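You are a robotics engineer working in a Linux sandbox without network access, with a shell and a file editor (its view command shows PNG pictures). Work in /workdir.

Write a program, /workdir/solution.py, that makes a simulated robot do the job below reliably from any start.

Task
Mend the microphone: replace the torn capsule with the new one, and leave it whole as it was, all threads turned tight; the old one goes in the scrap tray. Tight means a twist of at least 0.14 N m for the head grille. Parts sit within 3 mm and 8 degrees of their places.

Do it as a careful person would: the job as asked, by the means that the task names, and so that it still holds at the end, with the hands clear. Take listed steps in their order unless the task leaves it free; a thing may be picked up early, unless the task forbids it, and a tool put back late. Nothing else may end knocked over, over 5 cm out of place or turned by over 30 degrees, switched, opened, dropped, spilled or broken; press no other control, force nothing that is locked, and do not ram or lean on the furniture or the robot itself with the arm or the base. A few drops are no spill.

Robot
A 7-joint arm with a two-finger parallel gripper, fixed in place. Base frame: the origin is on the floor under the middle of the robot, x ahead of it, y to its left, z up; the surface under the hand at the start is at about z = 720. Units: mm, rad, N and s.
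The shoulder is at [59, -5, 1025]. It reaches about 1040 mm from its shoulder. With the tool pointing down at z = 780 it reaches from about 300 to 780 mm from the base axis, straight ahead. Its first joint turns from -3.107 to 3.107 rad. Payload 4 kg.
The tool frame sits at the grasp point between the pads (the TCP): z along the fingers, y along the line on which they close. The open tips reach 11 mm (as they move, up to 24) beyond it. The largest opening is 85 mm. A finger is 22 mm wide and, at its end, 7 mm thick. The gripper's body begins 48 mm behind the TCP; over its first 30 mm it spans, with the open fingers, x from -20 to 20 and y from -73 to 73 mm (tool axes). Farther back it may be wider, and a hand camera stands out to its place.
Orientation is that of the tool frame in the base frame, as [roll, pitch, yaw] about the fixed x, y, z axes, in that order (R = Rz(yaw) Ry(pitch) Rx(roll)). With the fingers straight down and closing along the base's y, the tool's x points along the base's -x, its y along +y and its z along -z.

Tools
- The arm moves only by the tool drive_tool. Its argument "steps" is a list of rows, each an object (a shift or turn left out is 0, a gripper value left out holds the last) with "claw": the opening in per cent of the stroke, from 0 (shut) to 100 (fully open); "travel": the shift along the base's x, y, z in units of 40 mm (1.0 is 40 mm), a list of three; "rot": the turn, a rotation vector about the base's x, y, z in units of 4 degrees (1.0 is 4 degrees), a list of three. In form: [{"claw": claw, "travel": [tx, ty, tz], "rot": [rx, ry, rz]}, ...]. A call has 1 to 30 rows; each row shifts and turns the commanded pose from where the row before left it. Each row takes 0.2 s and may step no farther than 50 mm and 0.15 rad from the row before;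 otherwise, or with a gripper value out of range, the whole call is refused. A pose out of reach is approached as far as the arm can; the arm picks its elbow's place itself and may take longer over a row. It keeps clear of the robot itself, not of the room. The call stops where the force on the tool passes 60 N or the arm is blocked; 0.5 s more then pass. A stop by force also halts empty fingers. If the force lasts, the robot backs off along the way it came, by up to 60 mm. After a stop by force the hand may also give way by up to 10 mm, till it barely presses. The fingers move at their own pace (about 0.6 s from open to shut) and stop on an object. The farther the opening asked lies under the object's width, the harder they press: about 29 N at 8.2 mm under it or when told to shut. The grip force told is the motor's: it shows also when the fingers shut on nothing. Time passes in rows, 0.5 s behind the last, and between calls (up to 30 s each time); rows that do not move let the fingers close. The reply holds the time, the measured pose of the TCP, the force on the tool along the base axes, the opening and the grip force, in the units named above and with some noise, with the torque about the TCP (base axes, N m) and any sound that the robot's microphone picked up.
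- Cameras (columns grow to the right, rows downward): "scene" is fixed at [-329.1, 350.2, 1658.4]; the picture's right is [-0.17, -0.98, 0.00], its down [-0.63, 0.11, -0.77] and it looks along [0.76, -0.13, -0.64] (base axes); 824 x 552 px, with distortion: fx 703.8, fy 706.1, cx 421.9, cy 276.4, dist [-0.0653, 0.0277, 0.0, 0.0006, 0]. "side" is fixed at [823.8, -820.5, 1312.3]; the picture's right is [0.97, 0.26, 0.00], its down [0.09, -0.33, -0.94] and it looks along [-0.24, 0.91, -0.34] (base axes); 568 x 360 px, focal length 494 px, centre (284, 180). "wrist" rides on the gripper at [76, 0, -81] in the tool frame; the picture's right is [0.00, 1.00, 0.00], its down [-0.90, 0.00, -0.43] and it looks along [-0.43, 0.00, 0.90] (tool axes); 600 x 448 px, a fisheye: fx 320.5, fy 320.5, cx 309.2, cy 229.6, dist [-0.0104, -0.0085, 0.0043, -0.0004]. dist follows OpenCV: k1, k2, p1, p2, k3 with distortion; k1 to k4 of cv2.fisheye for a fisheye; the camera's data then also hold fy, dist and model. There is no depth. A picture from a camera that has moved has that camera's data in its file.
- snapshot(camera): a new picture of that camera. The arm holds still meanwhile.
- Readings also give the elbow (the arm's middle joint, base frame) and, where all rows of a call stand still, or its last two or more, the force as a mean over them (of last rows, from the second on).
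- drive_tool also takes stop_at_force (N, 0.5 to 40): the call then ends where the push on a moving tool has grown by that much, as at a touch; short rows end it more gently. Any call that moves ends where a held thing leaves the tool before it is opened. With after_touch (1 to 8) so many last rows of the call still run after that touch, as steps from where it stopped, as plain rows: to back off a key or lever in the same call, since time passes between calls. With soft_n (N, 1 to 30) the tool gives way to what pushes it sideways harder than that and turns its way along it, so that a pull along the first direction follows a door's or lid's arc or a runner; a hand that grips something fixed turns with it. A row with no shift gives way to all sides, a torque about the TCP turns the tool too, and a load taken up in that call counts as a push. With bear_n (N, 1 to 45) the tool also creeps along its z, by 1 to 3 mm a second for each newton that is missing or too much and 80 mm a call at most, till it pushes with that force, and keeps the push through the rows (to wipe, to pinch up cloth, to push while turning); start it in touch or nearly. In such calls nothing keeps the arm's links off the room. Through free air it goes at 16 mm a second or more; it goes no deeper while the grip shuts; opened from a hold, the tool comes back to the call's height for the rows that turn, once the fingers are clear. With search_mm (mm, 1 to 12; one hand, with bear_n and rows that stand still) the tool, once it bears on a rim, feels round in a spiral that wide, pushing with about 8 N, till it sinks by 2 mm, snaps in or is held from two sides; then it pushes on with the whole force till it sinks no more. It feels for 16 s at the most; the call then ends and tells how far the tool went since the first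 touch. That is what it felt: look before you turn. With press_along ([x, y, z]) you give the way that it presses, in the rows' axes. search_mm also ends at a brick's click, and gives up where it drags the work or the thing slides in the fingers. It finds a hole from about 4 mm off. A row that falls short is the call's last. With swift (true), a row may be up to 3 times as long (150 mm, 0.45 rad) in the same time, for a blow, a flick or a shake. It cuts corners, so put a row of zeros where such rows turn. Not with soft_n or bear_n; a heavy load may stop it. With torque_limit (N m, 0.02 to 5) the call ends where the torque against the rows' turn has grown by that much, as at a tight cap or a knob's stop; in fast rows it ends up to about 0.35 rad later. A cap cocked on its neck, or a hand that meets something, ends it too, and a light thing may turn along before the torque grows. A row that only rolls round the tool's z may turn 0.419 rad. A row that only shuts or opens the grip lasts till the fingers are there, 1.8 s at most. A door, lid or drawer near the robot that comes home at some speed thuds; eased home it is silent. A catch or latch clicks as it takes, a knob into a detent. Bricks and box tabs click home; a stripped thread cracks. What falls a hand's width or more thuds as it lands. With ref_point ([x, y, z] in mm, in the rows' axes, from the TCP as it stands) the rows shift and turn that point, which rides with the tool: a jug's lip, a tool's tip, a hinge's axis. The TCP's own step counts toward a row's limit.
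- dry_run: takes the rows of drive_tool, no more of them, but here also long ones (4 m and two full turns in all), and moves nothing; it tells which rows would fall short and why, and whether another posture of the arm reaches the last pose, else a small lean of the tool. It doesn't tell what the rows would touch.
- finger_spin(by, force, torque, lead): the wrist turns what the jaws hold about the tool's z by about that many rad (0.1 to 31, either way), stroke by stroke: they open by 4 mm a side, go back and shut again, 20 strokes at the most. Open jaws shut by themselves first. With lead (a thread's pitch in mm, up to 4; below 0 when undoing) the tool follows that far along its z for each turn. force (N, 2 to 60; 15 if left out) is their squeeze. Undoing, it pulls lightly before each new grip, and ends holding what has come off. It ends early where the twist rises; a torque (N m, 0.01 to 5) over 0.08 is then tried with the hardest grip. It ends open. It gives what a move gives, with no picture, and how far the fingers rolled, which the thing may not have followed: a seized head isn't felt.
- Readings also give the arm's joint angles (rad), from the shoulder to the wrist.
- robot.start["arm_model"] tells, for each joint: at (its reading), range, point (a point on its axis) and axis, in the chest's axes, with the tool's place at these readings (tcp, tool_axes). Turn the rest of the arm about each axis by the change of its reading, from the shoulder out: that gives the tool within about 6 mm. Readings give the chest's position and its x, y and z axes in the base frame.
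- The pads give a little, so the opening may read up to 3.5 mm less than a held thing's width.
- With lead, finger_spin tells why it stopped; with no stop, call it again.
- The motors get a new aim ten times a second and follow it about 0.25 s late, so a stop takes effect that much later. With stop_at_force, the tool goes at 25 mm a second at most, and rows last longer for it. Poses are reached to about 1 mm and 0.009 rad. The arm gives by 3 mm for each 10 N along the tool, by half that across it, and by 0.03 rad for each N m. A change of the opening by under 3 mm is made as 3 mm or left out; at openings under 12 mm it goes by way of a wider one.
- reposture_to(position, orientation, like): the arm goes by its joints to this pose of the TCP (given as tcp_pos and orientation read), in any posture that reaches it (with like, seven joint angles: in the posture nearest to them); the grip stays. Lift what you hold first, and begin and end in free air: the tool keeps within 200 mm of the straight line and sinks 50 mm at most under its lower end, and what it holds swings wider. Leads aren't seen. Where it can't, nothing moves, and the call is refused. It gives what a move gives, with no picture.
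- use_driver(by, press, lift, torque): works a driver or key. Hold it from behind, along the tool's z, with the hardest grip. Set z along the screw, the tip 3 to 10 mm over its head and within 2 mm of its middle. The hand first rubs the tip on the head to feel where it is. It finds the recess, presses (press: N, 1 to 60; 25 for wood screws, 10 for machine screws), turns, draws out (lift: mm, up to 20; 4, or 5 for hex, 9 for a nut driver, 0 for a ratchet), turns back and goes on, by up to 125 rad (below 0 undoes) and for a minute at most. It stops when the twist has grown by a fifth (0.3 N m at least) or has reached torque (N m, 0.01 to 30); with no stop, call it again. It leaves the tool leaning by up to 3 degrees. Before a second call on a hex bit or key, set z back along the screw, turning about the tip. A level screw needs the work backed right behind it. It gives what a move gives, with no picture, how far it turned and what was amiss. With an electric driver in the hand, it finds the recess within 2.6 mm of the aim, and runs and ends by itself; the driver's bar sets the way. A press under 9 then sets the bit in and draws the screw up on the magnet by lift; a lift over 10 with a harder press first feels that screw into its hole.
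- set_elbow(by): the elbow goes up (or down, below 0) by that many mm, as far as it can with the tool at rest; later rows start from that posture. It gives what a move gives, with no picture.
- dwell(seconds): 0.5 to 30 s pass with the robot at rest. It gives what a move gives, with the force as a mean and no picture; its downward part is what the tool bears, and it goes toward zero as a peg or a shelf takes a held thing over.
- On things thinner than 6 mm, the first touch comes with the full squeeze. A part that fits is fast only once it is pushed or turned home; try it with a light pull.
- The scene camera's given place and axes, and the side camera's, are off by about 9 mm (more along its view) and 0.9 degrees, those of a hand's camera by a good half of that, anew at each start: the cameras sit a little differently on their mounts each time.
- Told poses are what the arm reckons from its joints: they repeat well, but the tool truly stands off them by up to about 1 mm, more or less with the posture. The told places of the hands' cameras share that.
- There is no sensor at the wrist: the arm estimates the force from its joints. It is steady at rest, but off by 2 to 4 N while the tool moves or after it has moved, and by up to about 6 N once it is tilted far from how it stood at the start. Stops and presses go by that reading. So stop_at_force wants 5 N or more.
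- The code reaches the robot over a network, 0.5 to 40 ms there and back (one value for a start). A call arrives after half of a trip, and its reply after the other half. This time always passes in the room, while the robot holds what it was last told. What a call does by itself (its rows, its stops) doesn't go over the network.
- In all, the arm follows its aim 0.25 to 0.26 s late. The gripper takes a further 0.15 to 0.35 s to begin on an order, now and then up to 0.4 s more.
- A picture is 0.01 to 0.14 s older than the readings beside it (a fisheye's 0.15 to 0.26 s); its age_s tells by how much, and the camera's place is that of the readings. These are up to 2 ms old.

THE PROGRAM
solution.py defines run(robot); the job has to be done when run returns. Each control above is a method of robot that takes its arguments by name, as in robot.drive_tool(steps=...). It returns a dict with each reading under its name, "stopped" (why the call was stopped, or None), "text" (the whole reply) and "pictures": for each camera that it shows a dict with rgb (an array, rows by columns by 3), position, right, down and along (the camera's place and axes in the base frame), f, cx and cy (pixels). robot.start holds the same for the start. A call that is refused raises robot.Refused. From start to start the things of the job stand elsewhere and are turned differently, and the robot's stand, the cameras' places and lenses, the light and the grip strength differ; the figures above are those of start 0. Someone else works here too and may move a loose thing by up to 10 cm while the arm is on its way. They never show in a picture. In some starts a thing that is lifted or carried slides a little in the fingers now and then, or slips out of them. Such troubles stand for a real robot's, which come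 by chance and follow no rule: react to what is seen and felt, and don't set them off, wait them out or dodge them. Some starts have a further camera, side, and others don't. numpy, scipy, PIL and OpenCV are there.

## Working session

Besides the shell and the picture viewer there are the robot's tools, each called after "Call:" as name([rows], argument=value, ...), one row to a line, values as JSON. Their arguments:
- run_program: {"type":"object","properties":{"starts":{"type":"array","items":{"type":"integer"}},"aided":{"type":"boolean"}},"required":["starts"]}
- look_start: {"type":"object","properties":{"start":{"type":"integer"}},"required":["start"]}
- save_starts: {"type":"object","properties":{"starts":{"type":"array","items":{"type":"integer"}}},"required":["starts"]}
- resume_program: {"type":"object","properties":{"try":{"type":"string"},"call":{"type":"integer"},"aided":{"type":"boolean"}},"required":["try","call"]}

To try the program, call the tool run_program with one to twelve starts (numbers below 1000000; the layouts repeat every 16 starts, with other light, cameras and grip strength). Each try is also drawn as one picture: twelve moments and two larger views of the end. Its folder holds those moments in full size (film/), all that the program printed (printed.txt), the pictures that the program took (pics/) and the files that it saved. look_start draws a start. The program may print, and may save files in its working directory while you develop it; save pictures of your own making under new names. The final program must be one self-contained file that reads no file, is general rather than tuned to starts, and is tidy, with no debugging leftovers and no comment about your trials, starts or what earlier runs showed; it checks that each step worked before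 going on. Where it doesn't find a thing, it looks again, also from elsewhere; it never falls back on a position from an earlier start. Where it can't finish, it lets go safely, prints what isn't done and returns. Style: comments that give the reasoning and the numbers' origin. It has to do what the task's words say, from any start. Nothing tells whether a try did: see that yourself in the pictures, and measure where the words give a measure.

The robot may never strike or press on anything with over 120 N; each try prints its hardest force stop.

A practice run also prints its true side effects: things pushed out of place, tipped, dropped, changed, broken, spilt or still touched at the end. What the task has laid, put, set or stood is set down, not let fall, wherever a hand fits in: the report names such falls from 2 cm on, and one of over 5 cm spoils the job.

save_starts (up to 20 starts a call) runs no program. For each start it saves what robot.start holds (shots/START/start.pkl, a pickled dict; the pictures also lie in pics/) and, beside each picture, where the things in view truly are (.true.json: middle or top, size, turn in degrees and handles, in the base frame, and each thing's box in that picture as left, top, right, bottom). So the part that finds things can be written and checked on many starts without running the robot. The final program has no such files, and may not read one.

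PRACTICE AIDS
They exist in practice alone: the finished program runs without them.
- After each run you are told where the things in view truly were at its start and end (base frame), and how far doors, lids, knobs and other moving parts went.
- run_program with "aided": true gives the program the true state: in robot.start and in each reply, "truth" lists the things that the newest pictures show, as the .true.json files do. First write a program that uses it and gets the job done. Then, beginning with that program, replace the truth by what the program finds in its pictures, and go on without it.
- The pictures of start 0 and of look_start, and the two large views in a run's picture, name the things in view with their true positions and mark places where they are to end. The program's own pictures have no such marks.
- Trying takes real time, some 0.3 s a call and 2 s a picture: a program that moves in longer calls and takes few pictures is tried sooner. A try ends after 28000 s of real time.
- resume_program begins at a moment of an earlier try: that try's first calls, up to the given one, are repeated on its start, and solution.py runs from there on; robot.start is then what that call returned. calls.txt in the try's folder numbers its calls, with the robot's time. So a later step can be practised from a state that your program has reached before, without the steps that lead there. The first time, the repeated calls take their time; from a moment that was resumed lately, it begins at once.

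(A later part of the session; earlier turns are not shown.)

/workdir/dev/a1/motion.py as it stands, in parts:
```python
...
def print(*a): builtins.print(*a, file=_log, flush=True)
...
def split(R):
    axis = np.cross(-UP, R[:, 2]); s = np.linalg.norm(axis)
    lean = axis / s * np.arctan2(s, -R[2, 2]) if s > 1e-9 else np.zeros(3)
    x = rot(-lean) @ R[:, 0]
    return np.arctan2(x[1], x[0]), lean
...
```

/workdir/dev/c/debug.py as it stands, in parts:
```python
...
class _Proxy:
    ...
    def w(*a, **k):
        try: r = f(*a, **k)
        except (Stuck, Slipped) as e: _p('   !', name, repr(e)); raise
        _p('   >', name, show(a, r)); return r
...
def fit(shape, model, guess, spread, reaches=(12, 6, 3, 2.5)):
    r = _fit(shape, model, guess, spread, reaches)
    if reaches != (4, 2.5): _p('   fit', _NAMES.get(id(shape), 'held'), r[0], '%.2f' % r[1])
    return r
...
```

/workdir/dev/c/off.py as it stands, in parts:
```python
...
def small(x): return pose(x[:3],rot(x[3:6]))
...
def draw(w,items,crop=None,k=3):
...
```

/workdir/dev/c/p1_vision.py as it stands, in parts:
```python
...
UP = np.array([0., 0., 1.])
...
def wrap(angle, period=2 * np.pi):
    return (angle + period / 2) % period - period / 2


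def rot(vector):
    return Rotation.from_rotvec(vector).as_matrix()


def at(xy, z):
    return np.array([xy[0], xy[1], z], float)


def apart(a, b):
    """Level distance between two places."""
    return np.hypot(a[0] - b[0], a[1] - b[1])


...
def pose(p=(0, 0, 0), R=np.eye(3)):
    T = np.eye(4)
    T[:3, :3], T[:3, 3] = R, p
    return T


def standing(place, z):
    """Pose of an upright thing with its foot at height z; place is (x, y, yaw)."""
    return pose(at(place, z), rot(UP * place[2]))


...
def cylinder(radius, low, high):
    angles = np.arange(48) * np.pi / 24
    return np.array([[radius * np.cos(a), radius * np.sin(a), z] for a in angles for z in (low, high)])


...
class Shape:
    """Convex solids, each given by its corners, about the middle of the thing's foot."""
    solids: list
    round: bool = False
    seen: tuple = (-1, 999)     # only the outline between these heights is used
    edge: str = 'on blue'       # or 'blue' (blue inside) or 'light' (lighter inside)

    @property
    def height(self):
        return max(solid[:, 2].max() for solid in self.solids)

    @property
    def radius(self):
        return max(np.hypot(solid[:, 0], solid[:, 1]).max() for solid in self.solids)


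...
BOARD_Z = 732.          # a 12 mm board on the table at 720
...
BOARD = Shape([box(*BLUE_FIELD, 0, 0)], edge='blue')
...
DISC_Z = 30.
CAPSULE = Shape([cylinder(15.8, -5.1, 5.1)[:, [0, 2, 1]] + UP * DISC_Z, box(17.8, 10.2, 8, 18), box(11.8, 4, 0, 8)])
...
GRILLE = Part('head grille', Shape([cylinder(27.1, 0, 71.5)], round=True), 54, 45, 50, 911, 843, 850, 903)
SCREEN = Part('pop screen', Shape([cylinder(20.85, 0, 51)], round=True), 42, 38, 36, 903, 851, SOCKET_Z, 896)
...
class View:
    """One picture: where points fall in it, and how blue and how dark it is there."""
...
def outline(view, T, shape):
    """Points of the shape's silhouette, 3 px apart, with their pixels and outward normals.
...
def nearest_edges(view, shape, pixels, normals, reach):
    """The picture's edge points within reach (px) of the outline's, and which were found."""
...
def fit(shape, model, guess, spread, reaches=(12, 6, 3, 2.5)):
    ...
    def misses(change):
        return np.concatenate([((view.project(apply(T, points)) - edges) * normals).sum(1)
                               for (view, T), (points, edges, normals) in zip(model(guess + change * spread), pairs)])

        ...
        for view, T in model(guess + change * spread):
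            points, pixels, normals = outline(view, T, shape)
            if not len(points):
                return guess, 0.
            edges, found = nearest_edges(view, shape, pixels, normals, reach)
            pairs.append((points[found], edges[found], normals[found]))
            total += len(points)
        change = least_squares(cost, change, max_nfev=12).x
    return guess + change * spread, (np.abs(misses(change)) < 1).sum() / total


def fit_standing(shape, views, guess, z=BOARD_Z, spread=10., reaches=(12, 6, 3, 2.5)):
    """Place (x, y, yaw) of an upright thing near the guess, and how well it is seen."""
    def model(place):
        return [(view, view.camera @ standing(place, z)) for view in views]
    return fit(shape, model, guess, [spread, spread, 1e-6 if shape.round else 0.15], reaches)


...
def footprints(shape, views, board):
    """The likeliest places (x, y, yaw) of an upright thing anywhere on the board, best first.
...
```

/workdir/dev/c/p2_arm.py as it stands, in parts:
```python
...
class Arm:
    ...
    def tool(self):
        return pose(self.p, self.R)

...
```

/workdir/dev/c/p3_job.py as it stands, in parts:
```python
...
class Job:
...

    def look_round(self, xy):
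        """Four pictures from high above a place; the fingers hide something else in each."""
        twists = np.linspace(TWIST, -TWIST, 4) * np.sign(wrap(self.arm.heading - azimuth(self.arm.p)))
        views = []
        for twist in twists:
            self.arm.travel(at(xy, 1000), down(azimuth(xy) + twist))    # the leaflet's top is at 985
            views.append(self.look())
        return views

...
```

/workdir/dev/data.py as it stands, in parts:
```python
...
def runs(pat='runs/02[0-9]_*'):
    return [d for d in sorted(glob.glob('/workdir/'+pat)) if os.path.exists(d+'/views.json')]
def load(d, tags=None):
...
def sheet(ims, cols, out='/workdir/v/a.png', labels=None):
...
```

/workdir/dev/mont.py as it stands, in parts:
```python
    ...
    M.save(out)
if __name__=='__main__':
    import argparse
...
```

View /workdir/v/a.png

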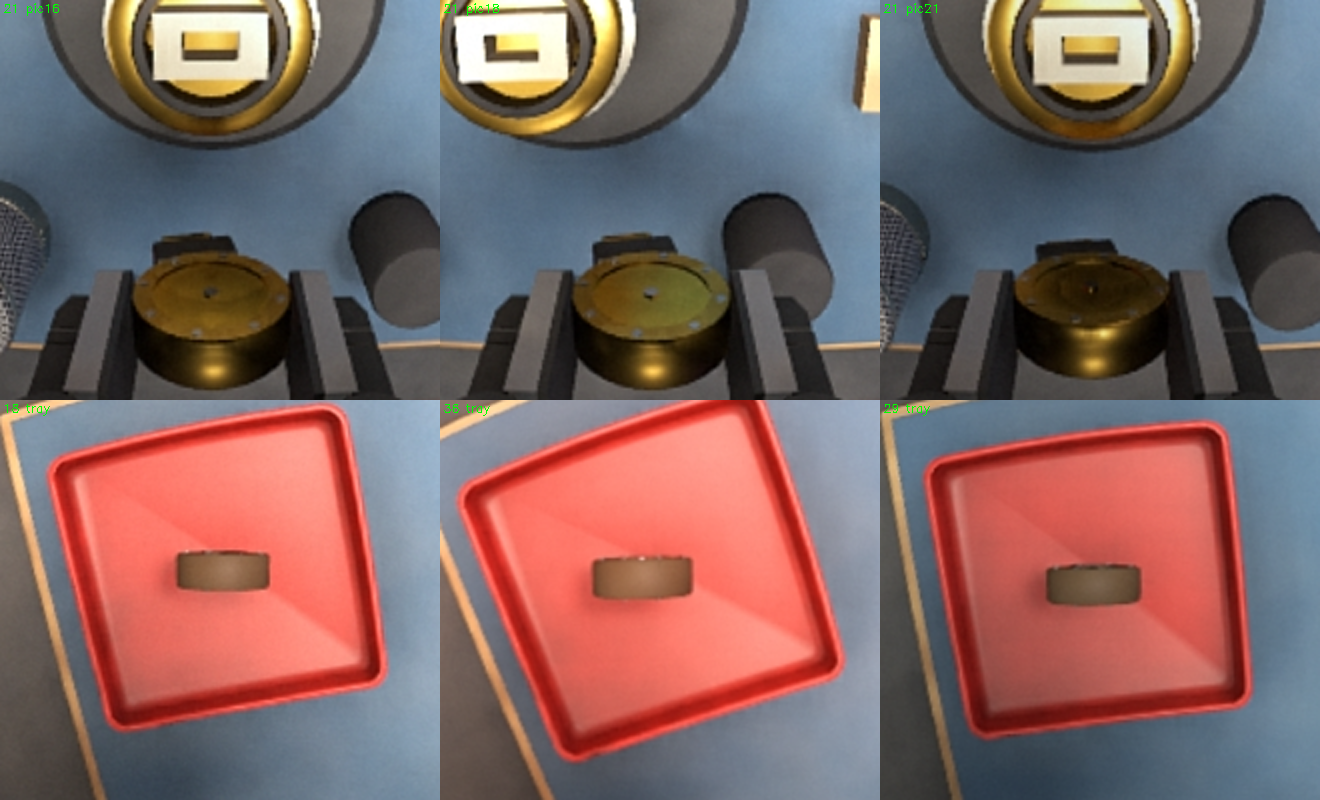

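```bash
cd /workdir/dev/c; cat debug.py off.py rep.py w7.py build.sh; ls ../../runs | tail -15
```

```text
# ======== practice-only logging
import json as _json, sys as _sys, traceback as _tb
_log = open('log.txt', 'w')
def _p(*a): print(*a, file=_log, flush=True)
np.set_printoptions(precision=2, suppress=True, linewidth=220)
_SHORT = {'capsule': 'new', 'torn capsule': 'torn', 'pop screen': 'screen', 'head grille': 'grille', 'announcer microphone': 'mic', 'scrap tray': 'tray'}
def _where():
    f = _sys._getframe(2); names = []
    while f:
        if isinstance(f.f_locals.get('self'), (Job, Arm)) and f.f_code.co_name not in ('drive', 'try_move', 'move', 'w', 'look'): names.append(f.f_code.co_name)
        f = f.f_back
    return '<'.join(names[:3])
class _Proxy:
    def __init__(s, robot): s.r = robot; s.start = robot.start; s.Refused = robot.Refused; s.n = 0; s.views = []; s.last = robot.start
    def __getattr__(s, name):
        def call(**kw):
            w = _where(); r = getattr(s.r, name)(**kw); s.n += 1
            if name == 'snapshot':
                tr = [t for t in r.get('truth', []) if t['name'] in _SHORT and 'centre' in t]
                s.views.append(dict(tag=w, cam=kw['camera'], call=s.n, p=s.last['tcp_pos'], o=s.last['orientation'], gap=s.last['finger_gap'], truth=tr))
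                _json.dump(s.views, open('views.json', 'w'))
                _p('%4d pic%d %s' % (s.n, len(s.views) - 1, w), *['%s%s/%d/%d' % (_SHORT[t['name']], [int(c) for c in t['centre']], t['yaw'], t['tilt']) for t in tr])
            else:
                s.last = r; o = {k: v for k, v in kw.items() if k not in ('steps', 'position', 'orientation', 'like')}
                _p('%4d t%.0f %s' % (s.n, r['clock'], w), r['tcp_pos'], 'h%.2f' % r['orientation'][2], 'F', np.round(r.get('mean force', r['wrist_force']), 1), 'Mz', r['moment'][2], 'g', r['finger_gap'], 'q3 %.2f' % r['joint angles'][2], o or '', 'STOP ' + r['stopped'][8:60] if r['stopped'] else '', [l[:100] for l in r['text'].split('\n') if 'sound' in l or 'short' in l] or '')
            return r
        return call
def _trace(cls, name, show):
    f = getattr(cls, name) if cls else globals()[name]
    def w(*a, **k):
        try: r = f(*a, **k)
        except (Stuck, Slipped) as e: _p('   !', name, repr(e)); raise
        _p('   >', name, show(a, r)); return r
    setattr(cls, name, w) if cls else globals().__setitem__(name, w)
_NAMES = {id(BOARD): 'board', id(BASE): 'base', id(TRAY): 'tray', id(BLOCK): 'block', id(SOCKET): 'socket', id(GRILLE.shape): 'grille', id(SCREEN.shape): 'screen'}
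_fit = fit
def fit(shape, model, guess, spread, reaches=(12, 6, 3, 2.5)):
    r = _fit(shape, model, guess, spread, reaches)
    if reaches != (4, 2.5): _p('   fit', _NAMES.get(id(shape), 'held'), r[0], '%.2f' % r[1])
    return r
_trace(Job, 'lower_into', lambda a, r: '%s %s foot %.1f hold %s' % (a[1].name, a[2], r, a[0].hold[:3, 3]))
_trace(Job, 'feel_top', lambda a, r: '%s %.1f ref %s' % (a[1].name, r, a[0].top.get(a[1])))
_trace(Job, 'stroke', lambda a, r: '%.2f %s' % r)
_trace(Job, 'search', lambda a, r: r)
_trace(Job, 'lift', lambda a, r: '')
_trace(Job, 'grip', lambda a, r: '%s hold %s' % (a[1].name, a[0].hold[:3, 3]))
_trace(Job, 'free_spot', lambda a, r: (r - a[0].board[:2]) @ rot(UP * a[0].board[2])[:2, :2])
_drive = Arm.drive
def drive(self, rows, **o):
    try: return _drive(self, rows, **o)
    except Slipped:
        _p('   ! SLIP'); self.robot.snapshot(camera='wrist'); self.robot.snapshot(camera='scene'); raise
Arm.drive = drive
_run = run
def run(robot):
    try: _run(_Proxy(robot))
    except Exception: _p(_tb.format_exc()); raise
import sys,time,warnings,pickle; sys.path.insert(0,'/workdir/dev'); warnings.simplefilter('ignore')
from data import *
from p1_vision import *
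np.set_printoptions(precision=2,suppress=True,linewidth=200)
def small(x): return pose(x[:3],rot(x[3:6]))
def aided(d,tags=None):
    x=pickle.load(open(d+'/cal.pkl','rb'))[0]; V=load(d,tags)
    for v in V: v['w']=View(v['pic'],small(x))
    return V,x[6:9]
def draw(w,items,crop=None,k=3):
    im=cv2.resize(w.lens['rgb'],None,fx=k,fy=k,interpolation=cv2.INTER_CUBIC)
    for T,sh in items:
        P,uv,n=outline(w,w.camera@T,sh); e,ok=nearest_edges(w,sh,uv,n,2.5)
        for u,o in zip(uv,ok): cv2.circle(im,tuple(np.round((u+.5)*k-.5).astype(int)),1,(0,255,0) if o else (255,0,255),-1)
    if crop:
        if np.isscalar(crop): crop=(*(uv.mean(0)-crop/2).astype(int),crop,crop)
        x,y,w,h=[int(max(c,0))*k for c in crop]; im=im[y:y+h,x:x+w]
    return im
def place(t): return at(t['centre'],np.radians(t['yaw']))
def err(p,t): e=p-place(t); e[2]=np.degrees(wrap(e[2],np.pi)); return e
import sys,glob,re,os
for d in sorted(sum([glob.glob('/workdir/runs/%s*'%p) for p in sys.argv[1:]],[]),key=lambda d:(d.split('/')[-1][:3],int(d.split('start')[-1]))):
    if not os.path.exists(d+'/log.txt'): continue
    L=open(d+'/log.txt').read().split('\n'); o=[]
    for i,l in enumerate(L):
        m=re.search(r'> lower_into (\w+) \w+ \((.*?)\) foot ([\d.]+)',l)
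        if m: o.append('%s%s:%s'%(m[1][0],'' if m[2] in('0, 0','0, 9.5') else '('+m[2]+')',m[3][1:]))
        m=re.search(r'> feel_top (\w+) \w+ ([\d.]+) ref ([\d.]+)',l)
        if m: o.append('%+.1f'%(float(m[2])-float(m[3])))
        m=re.search(r'fit held \[(.*)\] ([\d.]+)',l)
        if m:
            x=[float(v) for v in m[1].split()]
            if abs(x[0])>1.2 or abs(x[1])>1.2 or abs(x[2])>.04 or float(m[2])<.6: o.append('H%s/%s'%(x,m[2]))
        if '> search' in l: o.append('search:'+l.split()[-1])
        if '   !' in l: o.append(l.strip())
        if 'sound' in l and 'click' not in l: o.append('SND@'+l.split()[0])
        if 'Traceback' in l: o.append('CRASH')
        m=re.search(r'> stroke ([\d.-]+) False',l)
        if m: o.append('s'+m[1])
    t=[l for l in L if re.match(r' *\d+ t\d',l)]
    fm=max(max(abs(float(v)) for v in re.search(r'F \[(.*?)\]',l)[1].split()[:2]) for l in t)
    print(d.split('/')[-1],t[-1].split()[1],'Fxy%.0f'%fm,*o,'' if 'mended' in open(d+'/printed.txt').read() else 'NOT DONE')
from off import *
ims=[];lab=[]
for n,ks in ((21,(16,18,21)),):
    V=load('/workdir/runs/027_start%d'%n)
    for k in ks: ims.append(cv2.resize(V[k]['pic']['rgb'][130:330,200:420],None,fx=2,fy=2,interpolation=cv2.INTER_CUBIC)); lab.append('%d pic%d'%(n,k))
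for n in (18,36,29):
    V=load('/workdir/runs/027_start%d'%n); v=[v for v in V if 'put_in_tray' in v['tag']][-1]
    ims.append(cv2.resize(v['pic']['rgb'][20:220,200:420],None,fx=2,fy=2,interpolation=cv2.INTER_CUBIC)); lab.append('%d tray'%n)
sheet(ims,3,labels=lab)
#!/bin/bash
cd /workdir/dev/c
cat p1_vision.py p2_arm.py p3_job.py "$@" > /workdir/solution.py && python -m py_compile /workdir/solution.py && wc -l /workdir/solution.py
025_start27
025_start28
026_start2
027_start10
027_start18
027_start21
027_start25
027_start29
027_start30
027_start31
027_start32
027_start33
027_start34
027_start35
027_start36
```

```bash
cd /workdir/runs; grep -n "pick_new" 027_start21/log.txt | head -3; awk '/grip<pick_new/{f=1} f{print}' 027_start21/log.txt | cut -c1-210 | head -48; cat 027_start21/printed.txt
```

```text
190: 150 t299 travel<hover<pick_new [460.9, -461.8, 969.6] h-0.01 F [-0.1 -0.2  1.9] Mz -0.03 g 51.8 q3 0.05   
191: 151 t302 travel<hover<pick_new [461.0, -462.1, 832.0] h-0.01 F [-0.6  0.2  1.3] Mz 0.02 g 51.8 q3 0.04   
192: 152 pic15 hover<pick_new<carry new[463, -460, 761]/-90/0 screen[378, -395, 758]/-177/0 grille[378, -205, 768]/-120/0 torn[538, -125, 759]/-105/0 mic[493, -310, 795]/-90/0 tray[538, -125, 743]/-90/0
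 153 t303 jaws<grip<pick_new [461.0, -462.2, 832.2] h-0.01 F [-0.7  0.4  1.4] Mz 0.03 g 51.8 q3 0.04   
 154 t304 grip<pick_new<carry [461.0, -462.2, 832.2] h-0.01 F [-0.7  0.4  1.3] Mz 0.03 g 51.8 q3 0.04   
 155 t307 grip<pick_new<carry [461.3, -461.5, 801.7] h-0.01 F [-0.   0.5  1.4] Mz 0.16 g 51.8 q3 0.04 {'stop_at_force': 9}  
 156 t309 sink<grip<pick_new [461.5, -461.9, 776.5] h-0.01 F [ 0.4 -0.6  2. ] Mz -0.05 g 51.8 q3 0.04 {'stop_at_force': 9}  
 157 t310 jaws<grasp<grip [461.6, -461.9, 776.7] h-0.01 F [ 0.4 -0.7  2.4] Mz -0.08 g 31.7 q3 0.04   
   > grip new capsule hold [-0.02 -0.48 38.7 ]
 158 t312 lift<pick_new<carry [461.3, -461.7, 791.8] h-0.01 F [ 0.8 -1.1 -0. ] Mz -0.1 g 31.7 q3 0.04   
 159 t315 rise<lift<pick_new [461.6, -461.7, 969.9] h-0.01 F [0.  0.5 1. ] Mz -0.07 g 31.4 q3 0.04   
   > lift 
 160 t316 rise<travel<hover [461.6, -461.7, 969.8] h-0.01 F [0.3 0.4 0.8] Mz -0.07 g 31.4 q3 0.04   
 161 t318 travel<hover<look_past [446.6, -311.1, 969.8] h-0.01 F [ 0.6 -1.   1.1] Mz -0.13 g 31.4 q3 0.02   
 162 t320 travel<hover<look_past [445.9, -310.9, 913.7] h-0.01 F [ 1.2 -1.4  1.8] Mz -0.04 g 31.4 q3 0.02   
 163 pic16 hover<look_past<lower_into new[446, -309, 886]/-90/12 screen[378, -395, 758]/-177/0 grille[378, -205, 768]/-120/0 torn[538, -125, 759]/-105/0 mic[493, -310, 795]/-90/0 tray[538, -125, 743]/-90/0
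   fit base [ 491.84 -311.52    1.56] 1.00
   fit socket [ 491.51 -311.56    1.56] 0.70
   fit held [ 5.65 -0.29  0.08] 0.29
 164 t322 rise<travel<hover [446.5, -310.6, 969.6] h-0.01 F [-1.1 -0.6  0.7] Mz -0.14 g 31.4 q3 0.02   
 165 t323 travel<hover<look_past [446.7, -281.4, 970.2] h-0.01 F [ 0.1 -0.7  0.4] Mz 0.05 g 31.4 q3 0.02   
 166 t324 travel<hover<look_past [446.2, -281.6, 913.4] h-0.01 F [-0.3 -1.1  1.2] Mz -0.07 g 31.4 q3 0.02   
 167 pic17 hover<look_past<lower_into new[447, -280, 886]/-90/12 screen[378, -395, 758]/-177/0 grille[378, -205, 768]/-120/0 torn[538, -125, 759]/-105/0 mic[493, -310, 795]/-90/0 tray[538, -125, 743]/-90/0
   fit base [ 491.57 -311.65    1.56] 0.91
   fit socket [ 491.47 -312.16    1.57] 0.87
   fit held [ 5.63 -0.03  0.07] 0.27
 168 t326 rise<travel<hover [446.8, -281.3, 969.6] h-0.01 F [-1.1 -1.   0.4] Mz -0.06 g 31.4 q3 0.02   
 169 t328 travel<hover<look_past [445.8, -342.2, 969.9] h0.00 F [-0.2 -0.5  1.3] Mz -0.01 g 31.4 q3 0.03   
 170 t329 travel<hover<look_past [446.1, -341.9, 913.6] h0.00 F [ 0.1 -0.2  1.4] Mz -0.08 g 31.4 q3 0.03   
 171 pic18 hover<look_past<lower_into new[446, -340, 886]/-90/12 screen[378, -395, 758]/-177/0 grille[378, -205, 768]/-120/0 torn[538, -125, 759]/-105/0 mic[493, -310, 795]/-90/0 tray[538, -125, 743]/-90/0
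   fit base [ 491.7  -311.67    1.56] 0.88
   fit socket [ 491.6  -311.58    1.55] 0.84
   fit held [6.02 1.56 0.16] 0.65
 172 t332 lower_into<fit_on<put_on [485.8, -299.0, 908.3] h-0.02 F [-0.8 -0.3  1. ] Mz 0.02 g 31.4 q3 0.10   
 173 t333 lower_into<fit_on<put_on [485.9, -299.1, 908.1] h-0.02 F [-1.  -0.1  2. ] Mz 0.03 g 31.4 q3 0.10 {'stop_at_force': 9} STOP in row 3: the force on the tool changed by as much a 
   > lower_into new capsule (0, 9.5) foot 869.7 hold [ 6.   -3.67 38.31]
 174 t334 fit_on<put_on<carry [485.7, -299.0, 913.6] h-0.02 F [-0.5 -1.2  1. ] Mz -0.07 g 31.4 q3 0.10   
 175 t336 rise<travel<hover [486.3, -298.8, 970.0] h-0.02 F [-0.8 -0.3 -0.4] Mz 0.0 g 31.4 q3 0.10   
 176 t337 travel<hover<look_past [447.3, -310.5, 970.3] h-0.03 F [1.5 0.6 0.5] Mz -0.14 g 31.4 q3 0.06   
 177 t339 travel<hover<look_past [446.7, -310.7, 913.7] h-0.03 F [-0.5 -0.8  1.7] Mz -0.11 g 31.4 q3 0.06   
 178 pic19 hover<look_past<lower_into new[447, -309, 886]/-91/12 screen[378, -395, 758]/-177/0 grille[378, -205, 768]/-120/0 torn[538, -125, 759]/-105/0 mic[493, -310, 795]/-90/0 tray[538, -125, 743]/-90/0
   fit base [ 491.71 -311.83    1.56] 1.00
   fit socket [ 491.55 -311.69    1.58] 0.59
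   fit held [0.38 0.47 0.  ] 0.71
 179 t341 lower_into<fit_on<put_on [484.9, -309.0, 908.4] h0.01 F [-0.5 -0.4  0.6] Mz -0.08 g 31.4 q3 0.12   
 180 t342 lower_into<fit_on<put_on [485.2, -309.1, 908.2] h0.01 F [-0.4 -0.4  1.6] Mz -0.08 g 31.4 q3 0.11 {'stop_at_force': 9} STOP in row 3: the force on the tool changed by as much a 
   > lower_into new capsule (0, 0) foot 869.9 hold [ 6.38 -3.27 38.3 ]
 181 t343 fit_on<put_on<carry [485.3, -309.3, 913.4] h0.01 F [-0.4 -0.6  0.7] Mz -0.11 g 31.4 q3 0.12   
 182 t344 rise<travel<hover [485.2, -308.9, 970.0] h0.01 F [ 0.1 -1.6  0.5] Mz -0.05 g 31.4 q3 0.11   
 183 t346 travel<hover<look_past [447.2, -311.9, 969.9] h0.01 F [-0.2 -0.7 -0.2] Mz -0.05 g 31.4 q3 0.07   
 184 t347 travel<hover<look_past [446.7, -312.3, 913.4] h0.01 F [ 0.3 -1.2  1.9] Mz -0.04 g 31.4 q3 0.07   
Stopped: the new capsule or its place is not to be seen. Not done: fit the new capsule; put the pop screen back; screw the head grille on tight.
```

```bash
cd /workdir/dev/c; cat ../data.py; python rep.py 026 027 | cut -c1-400
```

```text
import json,glob,os
import numpy as np
from PIL import Image
from scipy.spatial.transform import Rotation
SHORT = {'capsule': 'new', 'torn capsule': 'torn', 'pop screen': 'screen', 'head grille': 'grille', 'announcer microphone': 'mic', 'scrap tray': 'tray', 'blue work board': 'board'}
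def runs(pat='runs/02[0-9]_*'):
    return [d for d in sorted(glob.glob('/workdir/'+pat)) if os.path.exists(d+'/views.json')]
def load(d, tags=None):
    out=[]
    files=sorted((f[:-4] for f in glob.glob(d+'/pics/*.png') if not os.path.basename(f).startswith('000_')),key=lambda f:int(os.path.basename(f).split('_')[0]))
    for v,f in zip(json.load(open(d+'/views.json')),files):
        if tags and v['tag'] not in tags: continue
        if not os.path.exists(f+'.png'): continue
        c=json.load(open(f+'.json'))
        c={k:(np.array(x) if isinstance(x,list) else x) for k,x in c.items()}
        c['rgb']=np.array(Image.open(f+'.png').convert('RGB'))
        v['pic']=c; v['file']=f+'.png'; v['p']=np.array(v['p']); v['R']=Rotation.from_euler('xyz',v['o']).as_matrix()
        v['T']={SHORT[t['name']]:t for t in v.get('truth',[]) if t['name'] in SHORT and 'centre' in t}
        out.append(v)
    return out
def sheet(ims, cols, out='/workdir/v/a.png', labels=None):
    import cv2
    h=max(i.shape[0] for i in ims); w=max(i.shape[1] for i in ims)
    M=np.zeros((h*((len(ims)+cols-1)//cols),w*cols,3),np.uint8)
    for k,i in enumerate(ims):
        i=np.ascontiguousarray(i if i.ndim==3 else np.dstack([i]*3)).astype(np.uint8)
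        if labels: cv2.putText(i,labels[k],(3,12),0,0.4,(0,255,0),1)
        M[k//cols*h:k//cols*h+i.shape[0],k%cols*w:k%cols*w+i.shape[1]]=i
    Image.fromarray(M).save(out)
026_start2 t636 Fxy5 H[-0.16, 0.55, -0.09]/0.97 n:56.8 n:52.8 +1.3 -0.2 p:51.4 +1.2 +0.0 h:42.8 s3.01 s0.03 +0.2 
027_start10 t623 Fxy6 n:57.8 n:52.3 +1.3 +0.1 p:51.2 +1.5 +0.1 h:42.8 s2.85 s0.17 +0.1 
027_start18 t299 Fxy3 NOT DONE
027_start21 t399 Fxy7 H[5.65, -0.29, 0.08]/0.29 H[5.63, -0.03, 0.07]/0.27 H[6.02, 1.56, 0.16]/0.65 n:69.7 n:69.9 H[1.44, -0.2, -0.01]/0.68 n:65.5 H[-2.19, 0.21, -0.0]/0.34 H[-1.9, 0.07, -0.01]/0.32 H[-2.26, 0.48, 0.01]/0.32 H[-2.01, -0.06, -0.02]/0.29 ! lower_into Stuck('the new capsule or its place is not to be seen') NOT DONE
027_start25 t606 Fxy6 n:57.4 n:52.4 +1.3 +0.2 p:51.2 +1.5 +0.1 h:42.9 s2.86 s0.08 +0.2 
027_start29 t624 Fxy5 n:57.4 n:52.5 +1.0 +0.2 p:51.3 +1.3 +0.0 h:43.0 s2.83 s0.19 -0.3 
027_start30 t620 Fxy5 n:57.4 n:52.8 +1.0 -0.2 p:51.3 +1.4 +0.2 h:42.6 s2.86 s0.03 -0.1 
027_start31 t639 Fxy8 n:57.5 n:52.5 +1.6 +0.3 search:True p:51.4 +1.2 +0.0 h:42.8 s2.92 s0.11 +0.1 
027_start32 t636 Fxy4 n:57.5 n:52.3 +0.9 -0.2 p:51.4 +1.3 -0.2 H[-1.24, -1.21, 0.0]/0.67 h:43.1 s2.84 s0.03 +0.0 
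027_start33 t639 Fxy6 n:57.7 n:52.3 +1.4 -0.1 p:51.4 +1.3 +0.1 h:42.9 s2.75 s0.09 +0.0 
027_start34 t723 Fxy7 search:True search:True search:True n:59.1 H[-0.26, 0.12, 0.01]/0.54 n:62.0 H[1.12, -0.28, 0.14]/0.79 n:53.1 +1.1 +0.2 p:51.4 +1.3 -0.1 H[1.74, 0.45, 0.0]/0.85 h:44.9 s2.83 s0.18 +0.0 
027_start35 t649 Fxy5 H[-0.27, 1.52, 0.04]/0.92 n:57.2 n:52.7 +1.3 +0.2 H[-0.93, 1.49, -0.0]/1.00 p:51.3 +1.2 +0.0 h:42.9 s3.04 s0.04 +0.2 
027_start36 t368 Fxy3 search:True search:True NOT DONE
```

```bash
cd /workdir/dev/c; cat > w8.py <<'E'
from off import *
import re
def mount_of(d):
    L=open(d+'/log.txt').read()
    m=[x for x in re.findall(r'fit board \[(.*?)\] ([\d.]+)',L)]
    return m
d='/workdir/runs/027_start21'
print(mount_of(d))
V=load(d)
print(V[16]['T']['new'])
E
python w8.py; awk '/grip<pick_new/{f=1} f{print}' ../../runs/027_start34/log.txt | grep -E "pic|held|> " | cut -c1-110 | head -16
```

```text
[('  -1.42   -1.76    1.23    0.01   -0.     -0.    461.89 -311.      1.56', '0.73')]
{'name': 'capsule', 'centre': [446.0, -309.0, 886.0], 'size': [32.0, 12.0, 46.0], 'yaw': -90.0, 'tilt': 12, 'foot_top_z': [861.0, 912.0]}
 212 t385 jaws<grip<pick_new [792.1, 72.6, 831.5] h0.78 F [-0.   0.  -0.3] Mz -0.08 g 52.0 q3 -0.04   
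 213 t386 grip<pick_new<carry [792.2, 72.9, 831.5] h0.79 F [ 0.1 -0.7  0.2] Mz -0.01 g 52.0 q3 -0.07   
 214 t388 grip<pick_new<carry [792.6, 72.8, 801.1] h0.79 F [-0.8  0.1  0. ] Mz 0.05 g 52.0 q3 -0.07 {'stop_at_
 215 t389 trim<grip<pick_new [792.6, 73.0, 802.6] h0.79 F [-0.8 -0.1  0.1] Mz 0.0 g 52.0 q3 -0.07   
 216 t390 trim<grip<pick_new [792.7, 73.8, 801.3] h0.79 F [-1.2  0.   0. ] Mz -0.03 g 52.0 q3 -0.07   
 217 t391 trim<grip<pick_new [792.7, 72.9, 802.5] h0.79 F [-1.3 -0.8 -0.9] Mz -0.1 g 52.0 q3 -0.07   
 218 t393 trim<grip<pick_new [793.4, 73.1, 801.6] h0.79 F [-0.3 -0.6  0.4] Mz -0.11 g 52.0 q3 -0.07   
 219 t394 sink<grip<pick_new [793.2, 74.0, 776.7] h0.79 F [-0.3  0.2  0.1] Mz -0.07 g 52.0 q3 -0.07 {'stop_at_
   > grip new capsule hold [-4.27  0.16 38.57]
 221 t398 lift<pick_new<carry [793.7, 74.0, 791.5] h0.79 F [-1.1 -0.4 -1.6] Mz -0.07 g 31.6 q3 -0.07   
 222 t401 rise<lift<pick_new [793.0, 73.4, 970.0] h0.80 F [-0.6  0.1 -0.3] Mz -0.08 g 31.2 q3 -0.07   
   > lift 
 226 pic31 hover<look_past<lower_into new[674, 168, 897]/-46/11 screen[686, 58, 758]/-121/0 grille[552, 194, 7
   fit held [ 0.49 -0.39  0.03] 0.61
   > lower_into new capsule (0, 9.5) foot 859.1 hold [-3.77 -1.16 38.56]
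 236 pic32 hover<look_past<lower_into new[674, 168, 897]/-46/11 screen[686, 58, 758]/-121/0 grille[552, 194, 7
```

```bash
cd /workdir/dev/c; cat >> off.py <<'E'
import re,os
def session(d):
    """views with the calibrated mount, plus the board"""
    V=load(d)
    if not os.path.exists(d+'/mount.pkl'):
        L=open(d+'/log.txt').read(); x=np.array([float(v) for v in re.findall(r'fit board \[(.*?)\] ',L)[-1].split()])
        views=[View(v['pic']) for v in V if 'survey' in v['tag']][:4]
        def model(n): return [(w,pose(n[:3],rot(n[3:6]))@w.told@standing(n[6:],BOARD_Z)) for w in views]
        x,s=fit(BOARD,model,np.r_[np.zeros(6),x[6:]],[5,5,5,.01,.01,.01,10,10,.03],(20,12,6,3,2.5))
        pickle.dump(x,open(d+'/mount.pkl','wb'))
    x=pickle.load(open(d+'/mount.pkl','rb'))
    for v in V:
        v['w']=View(v['pic'],small(x)) if v['cam']=='wrist' else View(v['pic']); v['tool']=pose(v['p'],v['R'])
    return V,x[6:]
E
cat > w8.py <<'E'
from off import *
from dataclasses import replace
def fit5(w,tool,hold,spread,z0=0,seen=(-1,30),reaches=(12,6,3,2.5)):
    def slid(n): return pose([n[0],n[1],n[2]])@hold@pose(UP*DISC_Z,rot([n[4],n[3],0]))@pose(-UP*DISC_Z)
    n,s=fit(replace(CAPSULE,seen=seen),lambda n:[(w,w.camera@tool@slid(n))],[0,0,z0,0,0],spread,reaches)
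    return n,s,slid(n)
H0=np.linalg.inv(pose([0,0,38.7],np.diag([1.,-1,-1])))@standing([0,0,-np.pi/2],0)
if __name__=='__main__':
  for d in runs('runs/02[67]_*'):
    V,b=session(d)
    for k,v in enumerate(V):
        if 'look_past' in v['tag'] and 'new' in v['T'] and v['T']['new']['centre'][2]>870 and v['gap']<35:
            t=v['T']['new']; tz=v['p'][2]-t['centre'][2]-15.7
            o=[]
            for seen in (24,30):
                R=[fit5(v['w'],v['tool'],H0,[1.5,1.5,6,.12,.08],z0,(-1,seen)) for z0 in (0,6,12)]
                n,s,_=max(R,key=lambda r:r[1]); o+=[n,'%.2f'%s]
            print(d[-6:],k,'true dz %.1f tilt %d'%(tz,t['tilt']),*o)
E
python w8.py
```

```text
start2 16 true dz -0.8 tilt 8 [-0.68  0.84 -0.9  -0.09 -0.08] 0.94 [-0.68  0.84 -0.9  -0.09 -0.08] 0.78
start2 17 true dz -0.7 tilt 8 [-0.8   0.72 -0.76 -0.1  -0.08] 0.94 [-1.09  0.77 -0.25 -0.1  -0.08] 0.82
tart10 16 true dz 0.4 tilt 0 [0.11 0.53 1.18 0.01 0.  ] 0.95 [ 0.12  0.53  1.17  0.01 -0.  ] 0.79
tart10 17 true dz 0.7 tilt 0 [-0.06  0.55  1.7  -0.   -0.  ] 0.97 [ 0.23  0.55  1.25 -0.   -0.  ] 0.81
tart21 16 true dz 12.0 tilt 12 [ 0.6   0.47 10.06  0.06  0.01] 0.57 [0.64 0.44 9.98 0.06 0.01] 0.51
tart21 17 true dz 11.7 tilt 12 [0.85 0.11 7.79 0.16 0.05] 0.64 [0.85 0.11 7.79 0.16 0.05] 0.52
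tart21 18 true dz 11.9 tilt 12 [-0.09  0.8  10.58  0.1   0.01] 0.56 [-0.15  0.78 10.61  0.09  0.01] 0.49
tart21 19 true dz 12.0 tilt 12 [-0.49  1.06 12.22  0.2   0.01] 0.97 [-0.55  1.03 12.32  0.2   0.01] 0.88
tart21 20 true dz 14.7 tilt 11 [-0.32  0.59 14.63  0.19  0.01] 1.00 [-0.37  0.52 14.73  0.19  0.01] 0.92
tart21 21 true dz 13.8 tilt 12 [ 0.13  0.62 12.36  0.06 -0.08] 0.77 [-0.12  0.61 12.74  0.06 -0.08] 0.75
tart21 22 true dz 14.7 tilt 12 [ 0.6   0.69 12.05  0.06 -0.08] 0.77 [-0.03  0.63 13.18  0.05 -0.08] 0.72
tart21 23 true dz 14.7 tilt 12 [-0.58  0.76 13.56  0.19 -0.08] 0.97 [-0.61  0.76 13.6   0.19 -0.08] 0.89
tart21 24 true dz 14.5 tilt 12 [-0.04  0.71 12.76  0.07 -0.09] 0.77 [-0.1   0.68 12.82  0.06 -0.08] 0.72
tart21 25 true dz 14.0 tilt 12 [ 0.16  0.78 12.58  0.06 -0.08] 0.77 [-0.11  0.71 12.96  0.06 -0.08] 0.70
tart25 16 true dz -0.2 tilt 1 [-0.56  0.74  0.66  0.01  0.02] 1.00 [-0.58  0.72  0.68  0.01  0.02] 0.84
tart25 17 true dz 0.3 tilt 1 [-0.28  1.13  0.12  0.01  0.01] 0.97 [-1.01  1.11  1.33  0.01  0.01] 0.85
tart29 16 true dz 0.0 tilt 1 [-0.18 -0.34  0.58  0.    0.  ] 0.97 [-0.77 -0.37  1.58  0.    0.  ] 0.86
tart29 17 true dz -0.2 tilt 0 [-0.27 -0.22  0.77  0.    0.  ] 0.95 [-0.69 -0.25  1.48  0.    0.  ] 0.83
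tart30 16 true dz -0.1 tilt 0 [0.06 0.58 0.19 0.   0.  ] 0.93 [-0.19  0.57  0.65  0.    0.  ] 0.78
tart30 17 true dz -0.1 tilt 1 [-0.15  0.45  0.89  0.    0.  ] 0.97 [-0.15  0.44  0.89  0.    0.  ] 0.82
tart31 16 true dz -0.8 tilt 0 [ 0.3   0.02  0.11  0.   -0.  ] 1.00 [ 0.3   0.02  0.11  0.   -0.  ] 0.82
tart31 17 true dz -0.5 tilt 0 [ 0.35 -0.02  0.22 -0.01  0.  ] 0.95 [ 0.33 -0.01  0.22 -0.01  0.  ] 0.78
tart32 16 true dz 0.2 tilt 0 [-0.56 -0.64  0.32  0.01  0.01] 1.00 [-0.53 -0.64  0.25  0.01  0.01] 0.82
tart32 17 true dz 0.6 tilt 0 [-0.27 -0.92 -0.08  0.01  0.01] 0.97 [-0.27 -0.92 -0.08  0.01  0.01] 0.82
tart33 16 true dz -0.4 tilt 0 [-0.1  -0.08  0.76 -0.   -0.01] 1.00 [-0.08 -0.09  0.71 -0.   -0.01] 0.84
tart33 17 true dz 0.1 tilt 0 [-0.19  0.16  0.57 -0.   -0.01] 0.97 [-0.23  0.18  0.62 -0.   -0.01] 0.82
tart34 31 true dz 0.9 tilt 11 [-0.57 -0.17 -0.99  0.05 -0.08] 0.61 [-0.05 -0.11 -1.92  0.04 -0.08] 0.43
tart34 32 true dz 0.8 tilt 11 [-0.58 -0.09 -0.82  0.05 -0.08] 0.56 [-0.56 -0.12 -0.81  0.05 -0.08] 0.49
tart34 33 true dz 5.8 tilt 12 [-0.64 -0.32  3.29  0.04 -0.07] 0.67 [-0.66 -0.32  3.31  0.04 -0.07] 0.55
tart35 16 true dz 0.1 tilt 2 [-1.16  1.59  2.09  0.04  0.01] 0.91 [-1.16  1.53  2.12  0.04  0.  ] 0.82
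tart35 17 true dz 0.0 tilt 2 [-0.35  1.64  0.76  0.04  0.01] 0.94 [-0.94  1.55  1.92  0.04  0.  ] 0.82
```

```bash
cd /workdir/dev/c; cat > w9.py <<'E'
from off import *
ims=[];lab=[]
for d in runs('runs/02[67]_*'):
    V,b=session(d); o=[]
    for k,v in enumerate(V):
        if v['tag'].startswith('hover<hover_parked'):
            for nm,part in(('grille',GRILLE),('screen',SCREEN)):
                t=v['T'].get(nm)
                if t and apart(t['centre'],v['p'])<15:
                    p,s=fit_standing(part.shape,[v['w']],at(t['centre'],0)); o.append('%s%.2f'%(nm[0],s))
                    if s<.5 and len(ims)<6: ims.append(draw(v['w'],[(standing(p,BOARD_Z),part.shape)],(190,100,240,260),2)); lab.append(d[-7:]+' %d'%k)
    tl={n:max([v['T'][n]['tilt'] for v in V if n in v['T']]+[0]) for n in('grille','screen','torn')}
    print(d[-7:],*o,tl)
sheet(ims,3,labels=lab)
E
python w9.py
```

```text
_start2 g0.63 s1.00 s0.99 g0.56 {'grille': 0, 'screen': 0, 'torn': 0}
start10 g0.59 s0.96 s0.98 g0.52 {'grille': 0, 'screen': 1, 'torn': 1}
start18 g0.62 s1.00 {'grille': 0, 'screen': 0, 'torn': 0}
start21 g0.54 s1.00 {'grille': 0, 'screen': 0, 'torn': 0}
start25 g0.56 s1.00 s0.99 g0.59 {'grille': 0, 'screen': 1, 'torn': 0}
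start29 g0.56 s0.93 s1.00 g0.54 {'grille': 0, 'screen': 0, 'torn': 0}
start30 g0.55 s0.99 s0.93 g0.61 {'grille': 0, 'screen': 0, 'torn': 0}
start31 g0.53 s0.92 s0.94 g0.53 {'grille': 0, 'screen': 1, 'torn': 0}
start32 g0.51 s1.00 s0.97 g0.57 {'grille': 0, 'screen': 0, 'torn': 0}
start33 g0.46 s1.00 s0.98 g0.49 {'grille': 0, 'screen': 1, 'torn': 0}
start34 g0.47 g0.39 g0.41 g0.45 s0.94 s0.97 g0.45 {'grille': 1, 'screen': 0, 'torn': 1}
start35 g0.54 s1.00 s0.98 g0.54 {'grille': 0, 'screen': 0, 'torn': 0}
start36 g0.45 g0.44 g0.47 s0.99 {'grille': 0, 'screen': 0, 'torn': 7}
```

View /workdir/v/a.png

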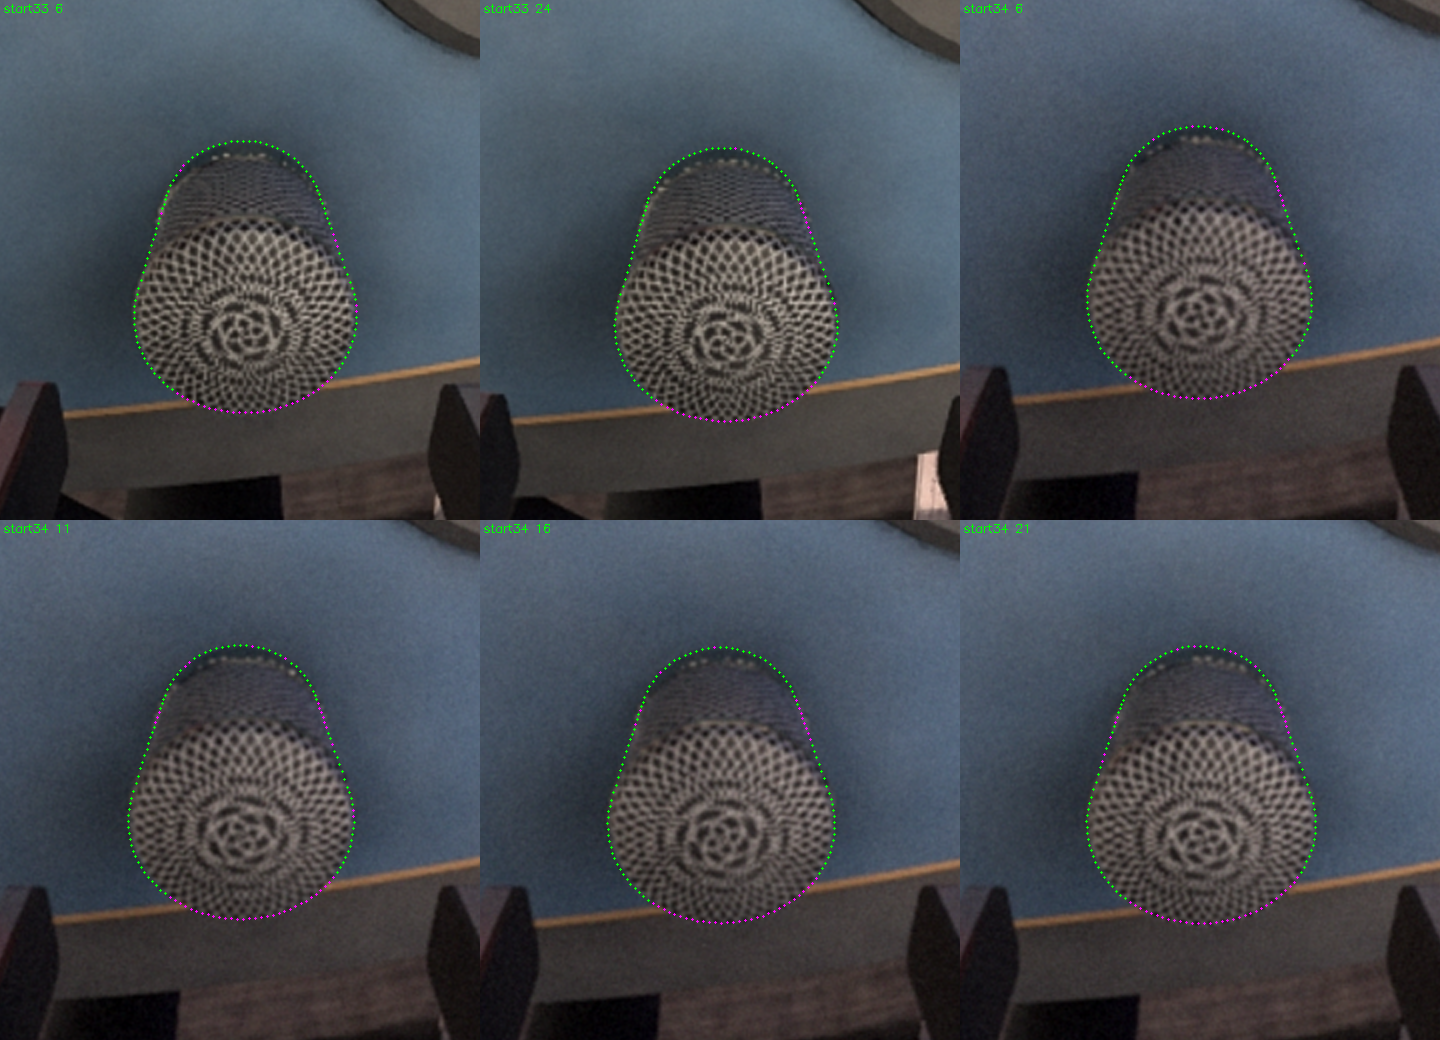

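```bash
cd /workdir/dev/c; cat > w10.py <<'E'
from off import *
R=[]
for d in runs('runs/02[67]_*'):
    V,b=session(d)
    for k,v in enumerate(V):
        t=v['T'].get('grille')
        if v['tag'].startswith('hover<hover_parked') and t and apart(t['centre'],v['p'])<15:
            w=v['w']; p,s=fit_standing(GRILLE.shape,[w],at(t['centre'],0)); T=w.camera@standing(p,BOARD_Z)
            P,uv,n=outline(w,T,GRILLE.shape); e,ok=nearest_edges(w,GRILLE.shape,uv,n,4)
            m=((e-uv)*n).sum(1)
            ang=np.degrees(wrap(np.arctan2(P[:,1],P[:,0])-heading_(v['R']))) if 0 else np.degrees(wrap(np.arctan2(P[:,1],P[:,0])-np.arctan2(v['R'][1,0],v['R'][0,0])))
            R+=[np.c_[P[:,2],abs(ang),m,ok]]
R=np.vstack(R)
for nm,sel in [('foot a<30',(R[:,0]<.1)&(R[:,1]<30)),('foot a>30',(R[:,0]<.1)&(R[:,1]>=30))]+[('side %d'%z,(R[:,0]>z+.1)&(R[:,0]<z+12)&(R[:,0]<71.4)) for z in range(0,70,12)]+[('top %d'%a,(R[:,0]>71.4)&(R[:,1]>a)&(R[:,1]<=a+20)) for a in range(60,180,20)]:
    r=R[sel]; m=r[r[:,3]>0,2]
    if len(m): print(nm,len(r),'found %.2f'%r[:,3].mean(),np.percentile(m,[10,50,90]))
E
python w10.py
```

```text
foot a<30 410 found 0.97 [-1.04 -0.3   0.11]
foot a>30 496 found 0.98 [-1.53 -0.22  0.85]
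side 0 160 found 0.99 [0.99 1.57 2.11]
side 12 156 found 0.94 [1.49 1.94 2.62]
side 24 157 found 0.88 [-1.12  0.32  2.06]
side 36 154 found 0.97 [-1.71 -0.82 -0.19]
side 48 160 found 0.99 [-1.47 -0.59  0.42]
side 60 147 found 1.00 [0.31 0.98 1.52]
top 60 185 found 1.00 [-0.36  0.56  1.22]
top 80 320 found 1.00 [-1.52 -0.43  0.27]
top 100 318 found 0.98 [-1.35 -0.82 -0.22]
top 120 323 found 0.52 [-0.9  -0.43 -0.06]
top 140 335 found 0.11 [-0.27 -0.03  0.18]
```

```bash
cd /workdir/dev/c; cat > w10.py <<'E'
from off import *
import itertools
S=[]
for d in runs('runs/02[67]_*'):
    V,b=session(d)
    for k,v in enumerate(V):
        t=v['T'].get('grille')
        if v['tag'].startswith('hover<hover_parked') and t and apart(t['centre'],v['p'])<15: S.append((v['w'],at(t['centre'],0)))
S=S[::2]
def sc(x):
    sh=Shape([cylinder(x[0],0,x[1]),cylinder(x[2],x[1],x[3])],round=True)
    s=[fit_standing(sh,[w],g,reaches=(6,3,2.5))[1] for w,g in S]; return np.mean(s),min(s)
x=[27.5,12,26.8,72]; best=sc(x)[0]; print(x,best)
for it in range(2):
  for i,st in enumerate([.3,4,.3,1]):
    for sg in(1,-1):
        while True:
            y=list(x); y[i]+=sg*st/(it+1); s=sc(y)
            if s[0]>best+.002: x,best=y,s[0]; print(np.round(x,2),s)
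            else: break
E
python w10.py
```

```text
[27.5, 12, 26.8, 72] 0.48746018522713364
[27.2 12.  26.8 72. ] (np.float64(0.5203500310171403), np.float64(0.45384615384615384))
[26.9 12.  26.8 72. ] (np.float64(0.528987650964895), np.float64(0.45384615384615384))
[26.6 12.  26.8 72. ] (np.float64(0.5353719581283473), np.float64(0.4496124031007752))
[26.3 12.  26.8 72. ] (np.float64(0.5504678001564632), np.float64(0.44274809160305345))
[26.3  8.  26.8 72. ] (np.float64(0.5565846677900463), np.float64(0.4580152671755725))
[26.3  4.  26.8 72. ] (np.float64(0.5661943056156425), np.float64(0.4772727272727273))
[26.3   4.   26.95 72.  ] (np.float64(0.570228587133861), np.float64(0.44696969696969696))
[26.3   4.   26.95 71.5 ] (np.float64(0.5731705941479284), np.float64(0.4318181818181818))
```

```bash
cd /workdir/dev/c; python - <<'E'
import re
s=open('p1_vision.py').read()
s=s.replace("""    edge: str = 'on blue'       # or 'blue' (blue inside) or 'light' (lighter inside)
""","""    edge: str = 'on blue'       # or 'blue' (blue inside) or 'light' (lighter inside)
    blur: float = 0.            # mm by which its edge may seem off, where that is more than a pixel
""")
s=s.replace("""    return guess + change * spread, (np.abs(misses(change)) < 1).sum() / total
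""","""    tolerance = max(1., shape.blur * view.lens['f'] / np.linalg.norm(T[:3, 3]))
    return guess + change * spread, (np.abs(misses(change)) < tolerance).sum() / total
""")
open('p1_vision.py','w').write(s)
E
cat > w10.py <<'E'
from off import *
from dataclasses import replace
rng=np.random.default_rng(0)
for blur in (0,1.0,1.3):
  sh=replace(GRILLE.shape,blur=blur); T=[];F=[];TH=[];FH=[]
  for d in runs('runs/02[67]_*'):
    V,b=session(d)
    for k,v in enumerate(V):
        t=v['T'].get('grille')
        if v['tag'].startswith('hover<hover_parked'):
            if t and apart(t['centre'],v['p'])<15:
                T.append(fit_standing(sh,[v['w']],at(t['centre'],0))[1])
                for _ in range(6):
                    a=rng.uniform(0,7); g=at(t['centre'],0)+rng.uniform(10,60)*np.array([np.cos(a),np.sin(a),0])
                    p,s=fit_standing(sh,[v['w']],g)
                    if apart(p,t['centre'])>4: F.append(s)
            else: F.append(fit_standing(sh,[v['w']],at(v['p'],0))[1])
    hi=[v for v in V if 'look_round' in v['tag']]
    for i in range(0,len(hi),4):
        vs=[v['w'] for v in hi[i:i+4]]; t=hi[i]['T'].get('grille')
        for g in footprints(sh,vs,b):
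            p,s=fit_standing(sh,vs,g)
            (TH if t and t['centre'][2]<800 and apart(p,t['centre'])<4 else FH).append(s)
  print(blur,'low true',np.percentile(T,[0,50]),'false',np.percentile(F,[90,99,100]),'high true',np.percentile(TH,[0,50]),'false',np.percentile(FH,[90,100]))
E
python w10.py
```

```text
0 low true [0.39 0.53] false [0.2  0.21 0.26] high true [0.84 0.92] false [0.14 0.16]
1.0 low true [0.53 0.65] false [0.21 0.29 0.34] high true [0.84 0.92] false [0.14 0.16]
1.3 low true [0.62 0.71] false [0.22 0.23 0.41] high true [0.89 0.94] false [0.14 0.17]
```

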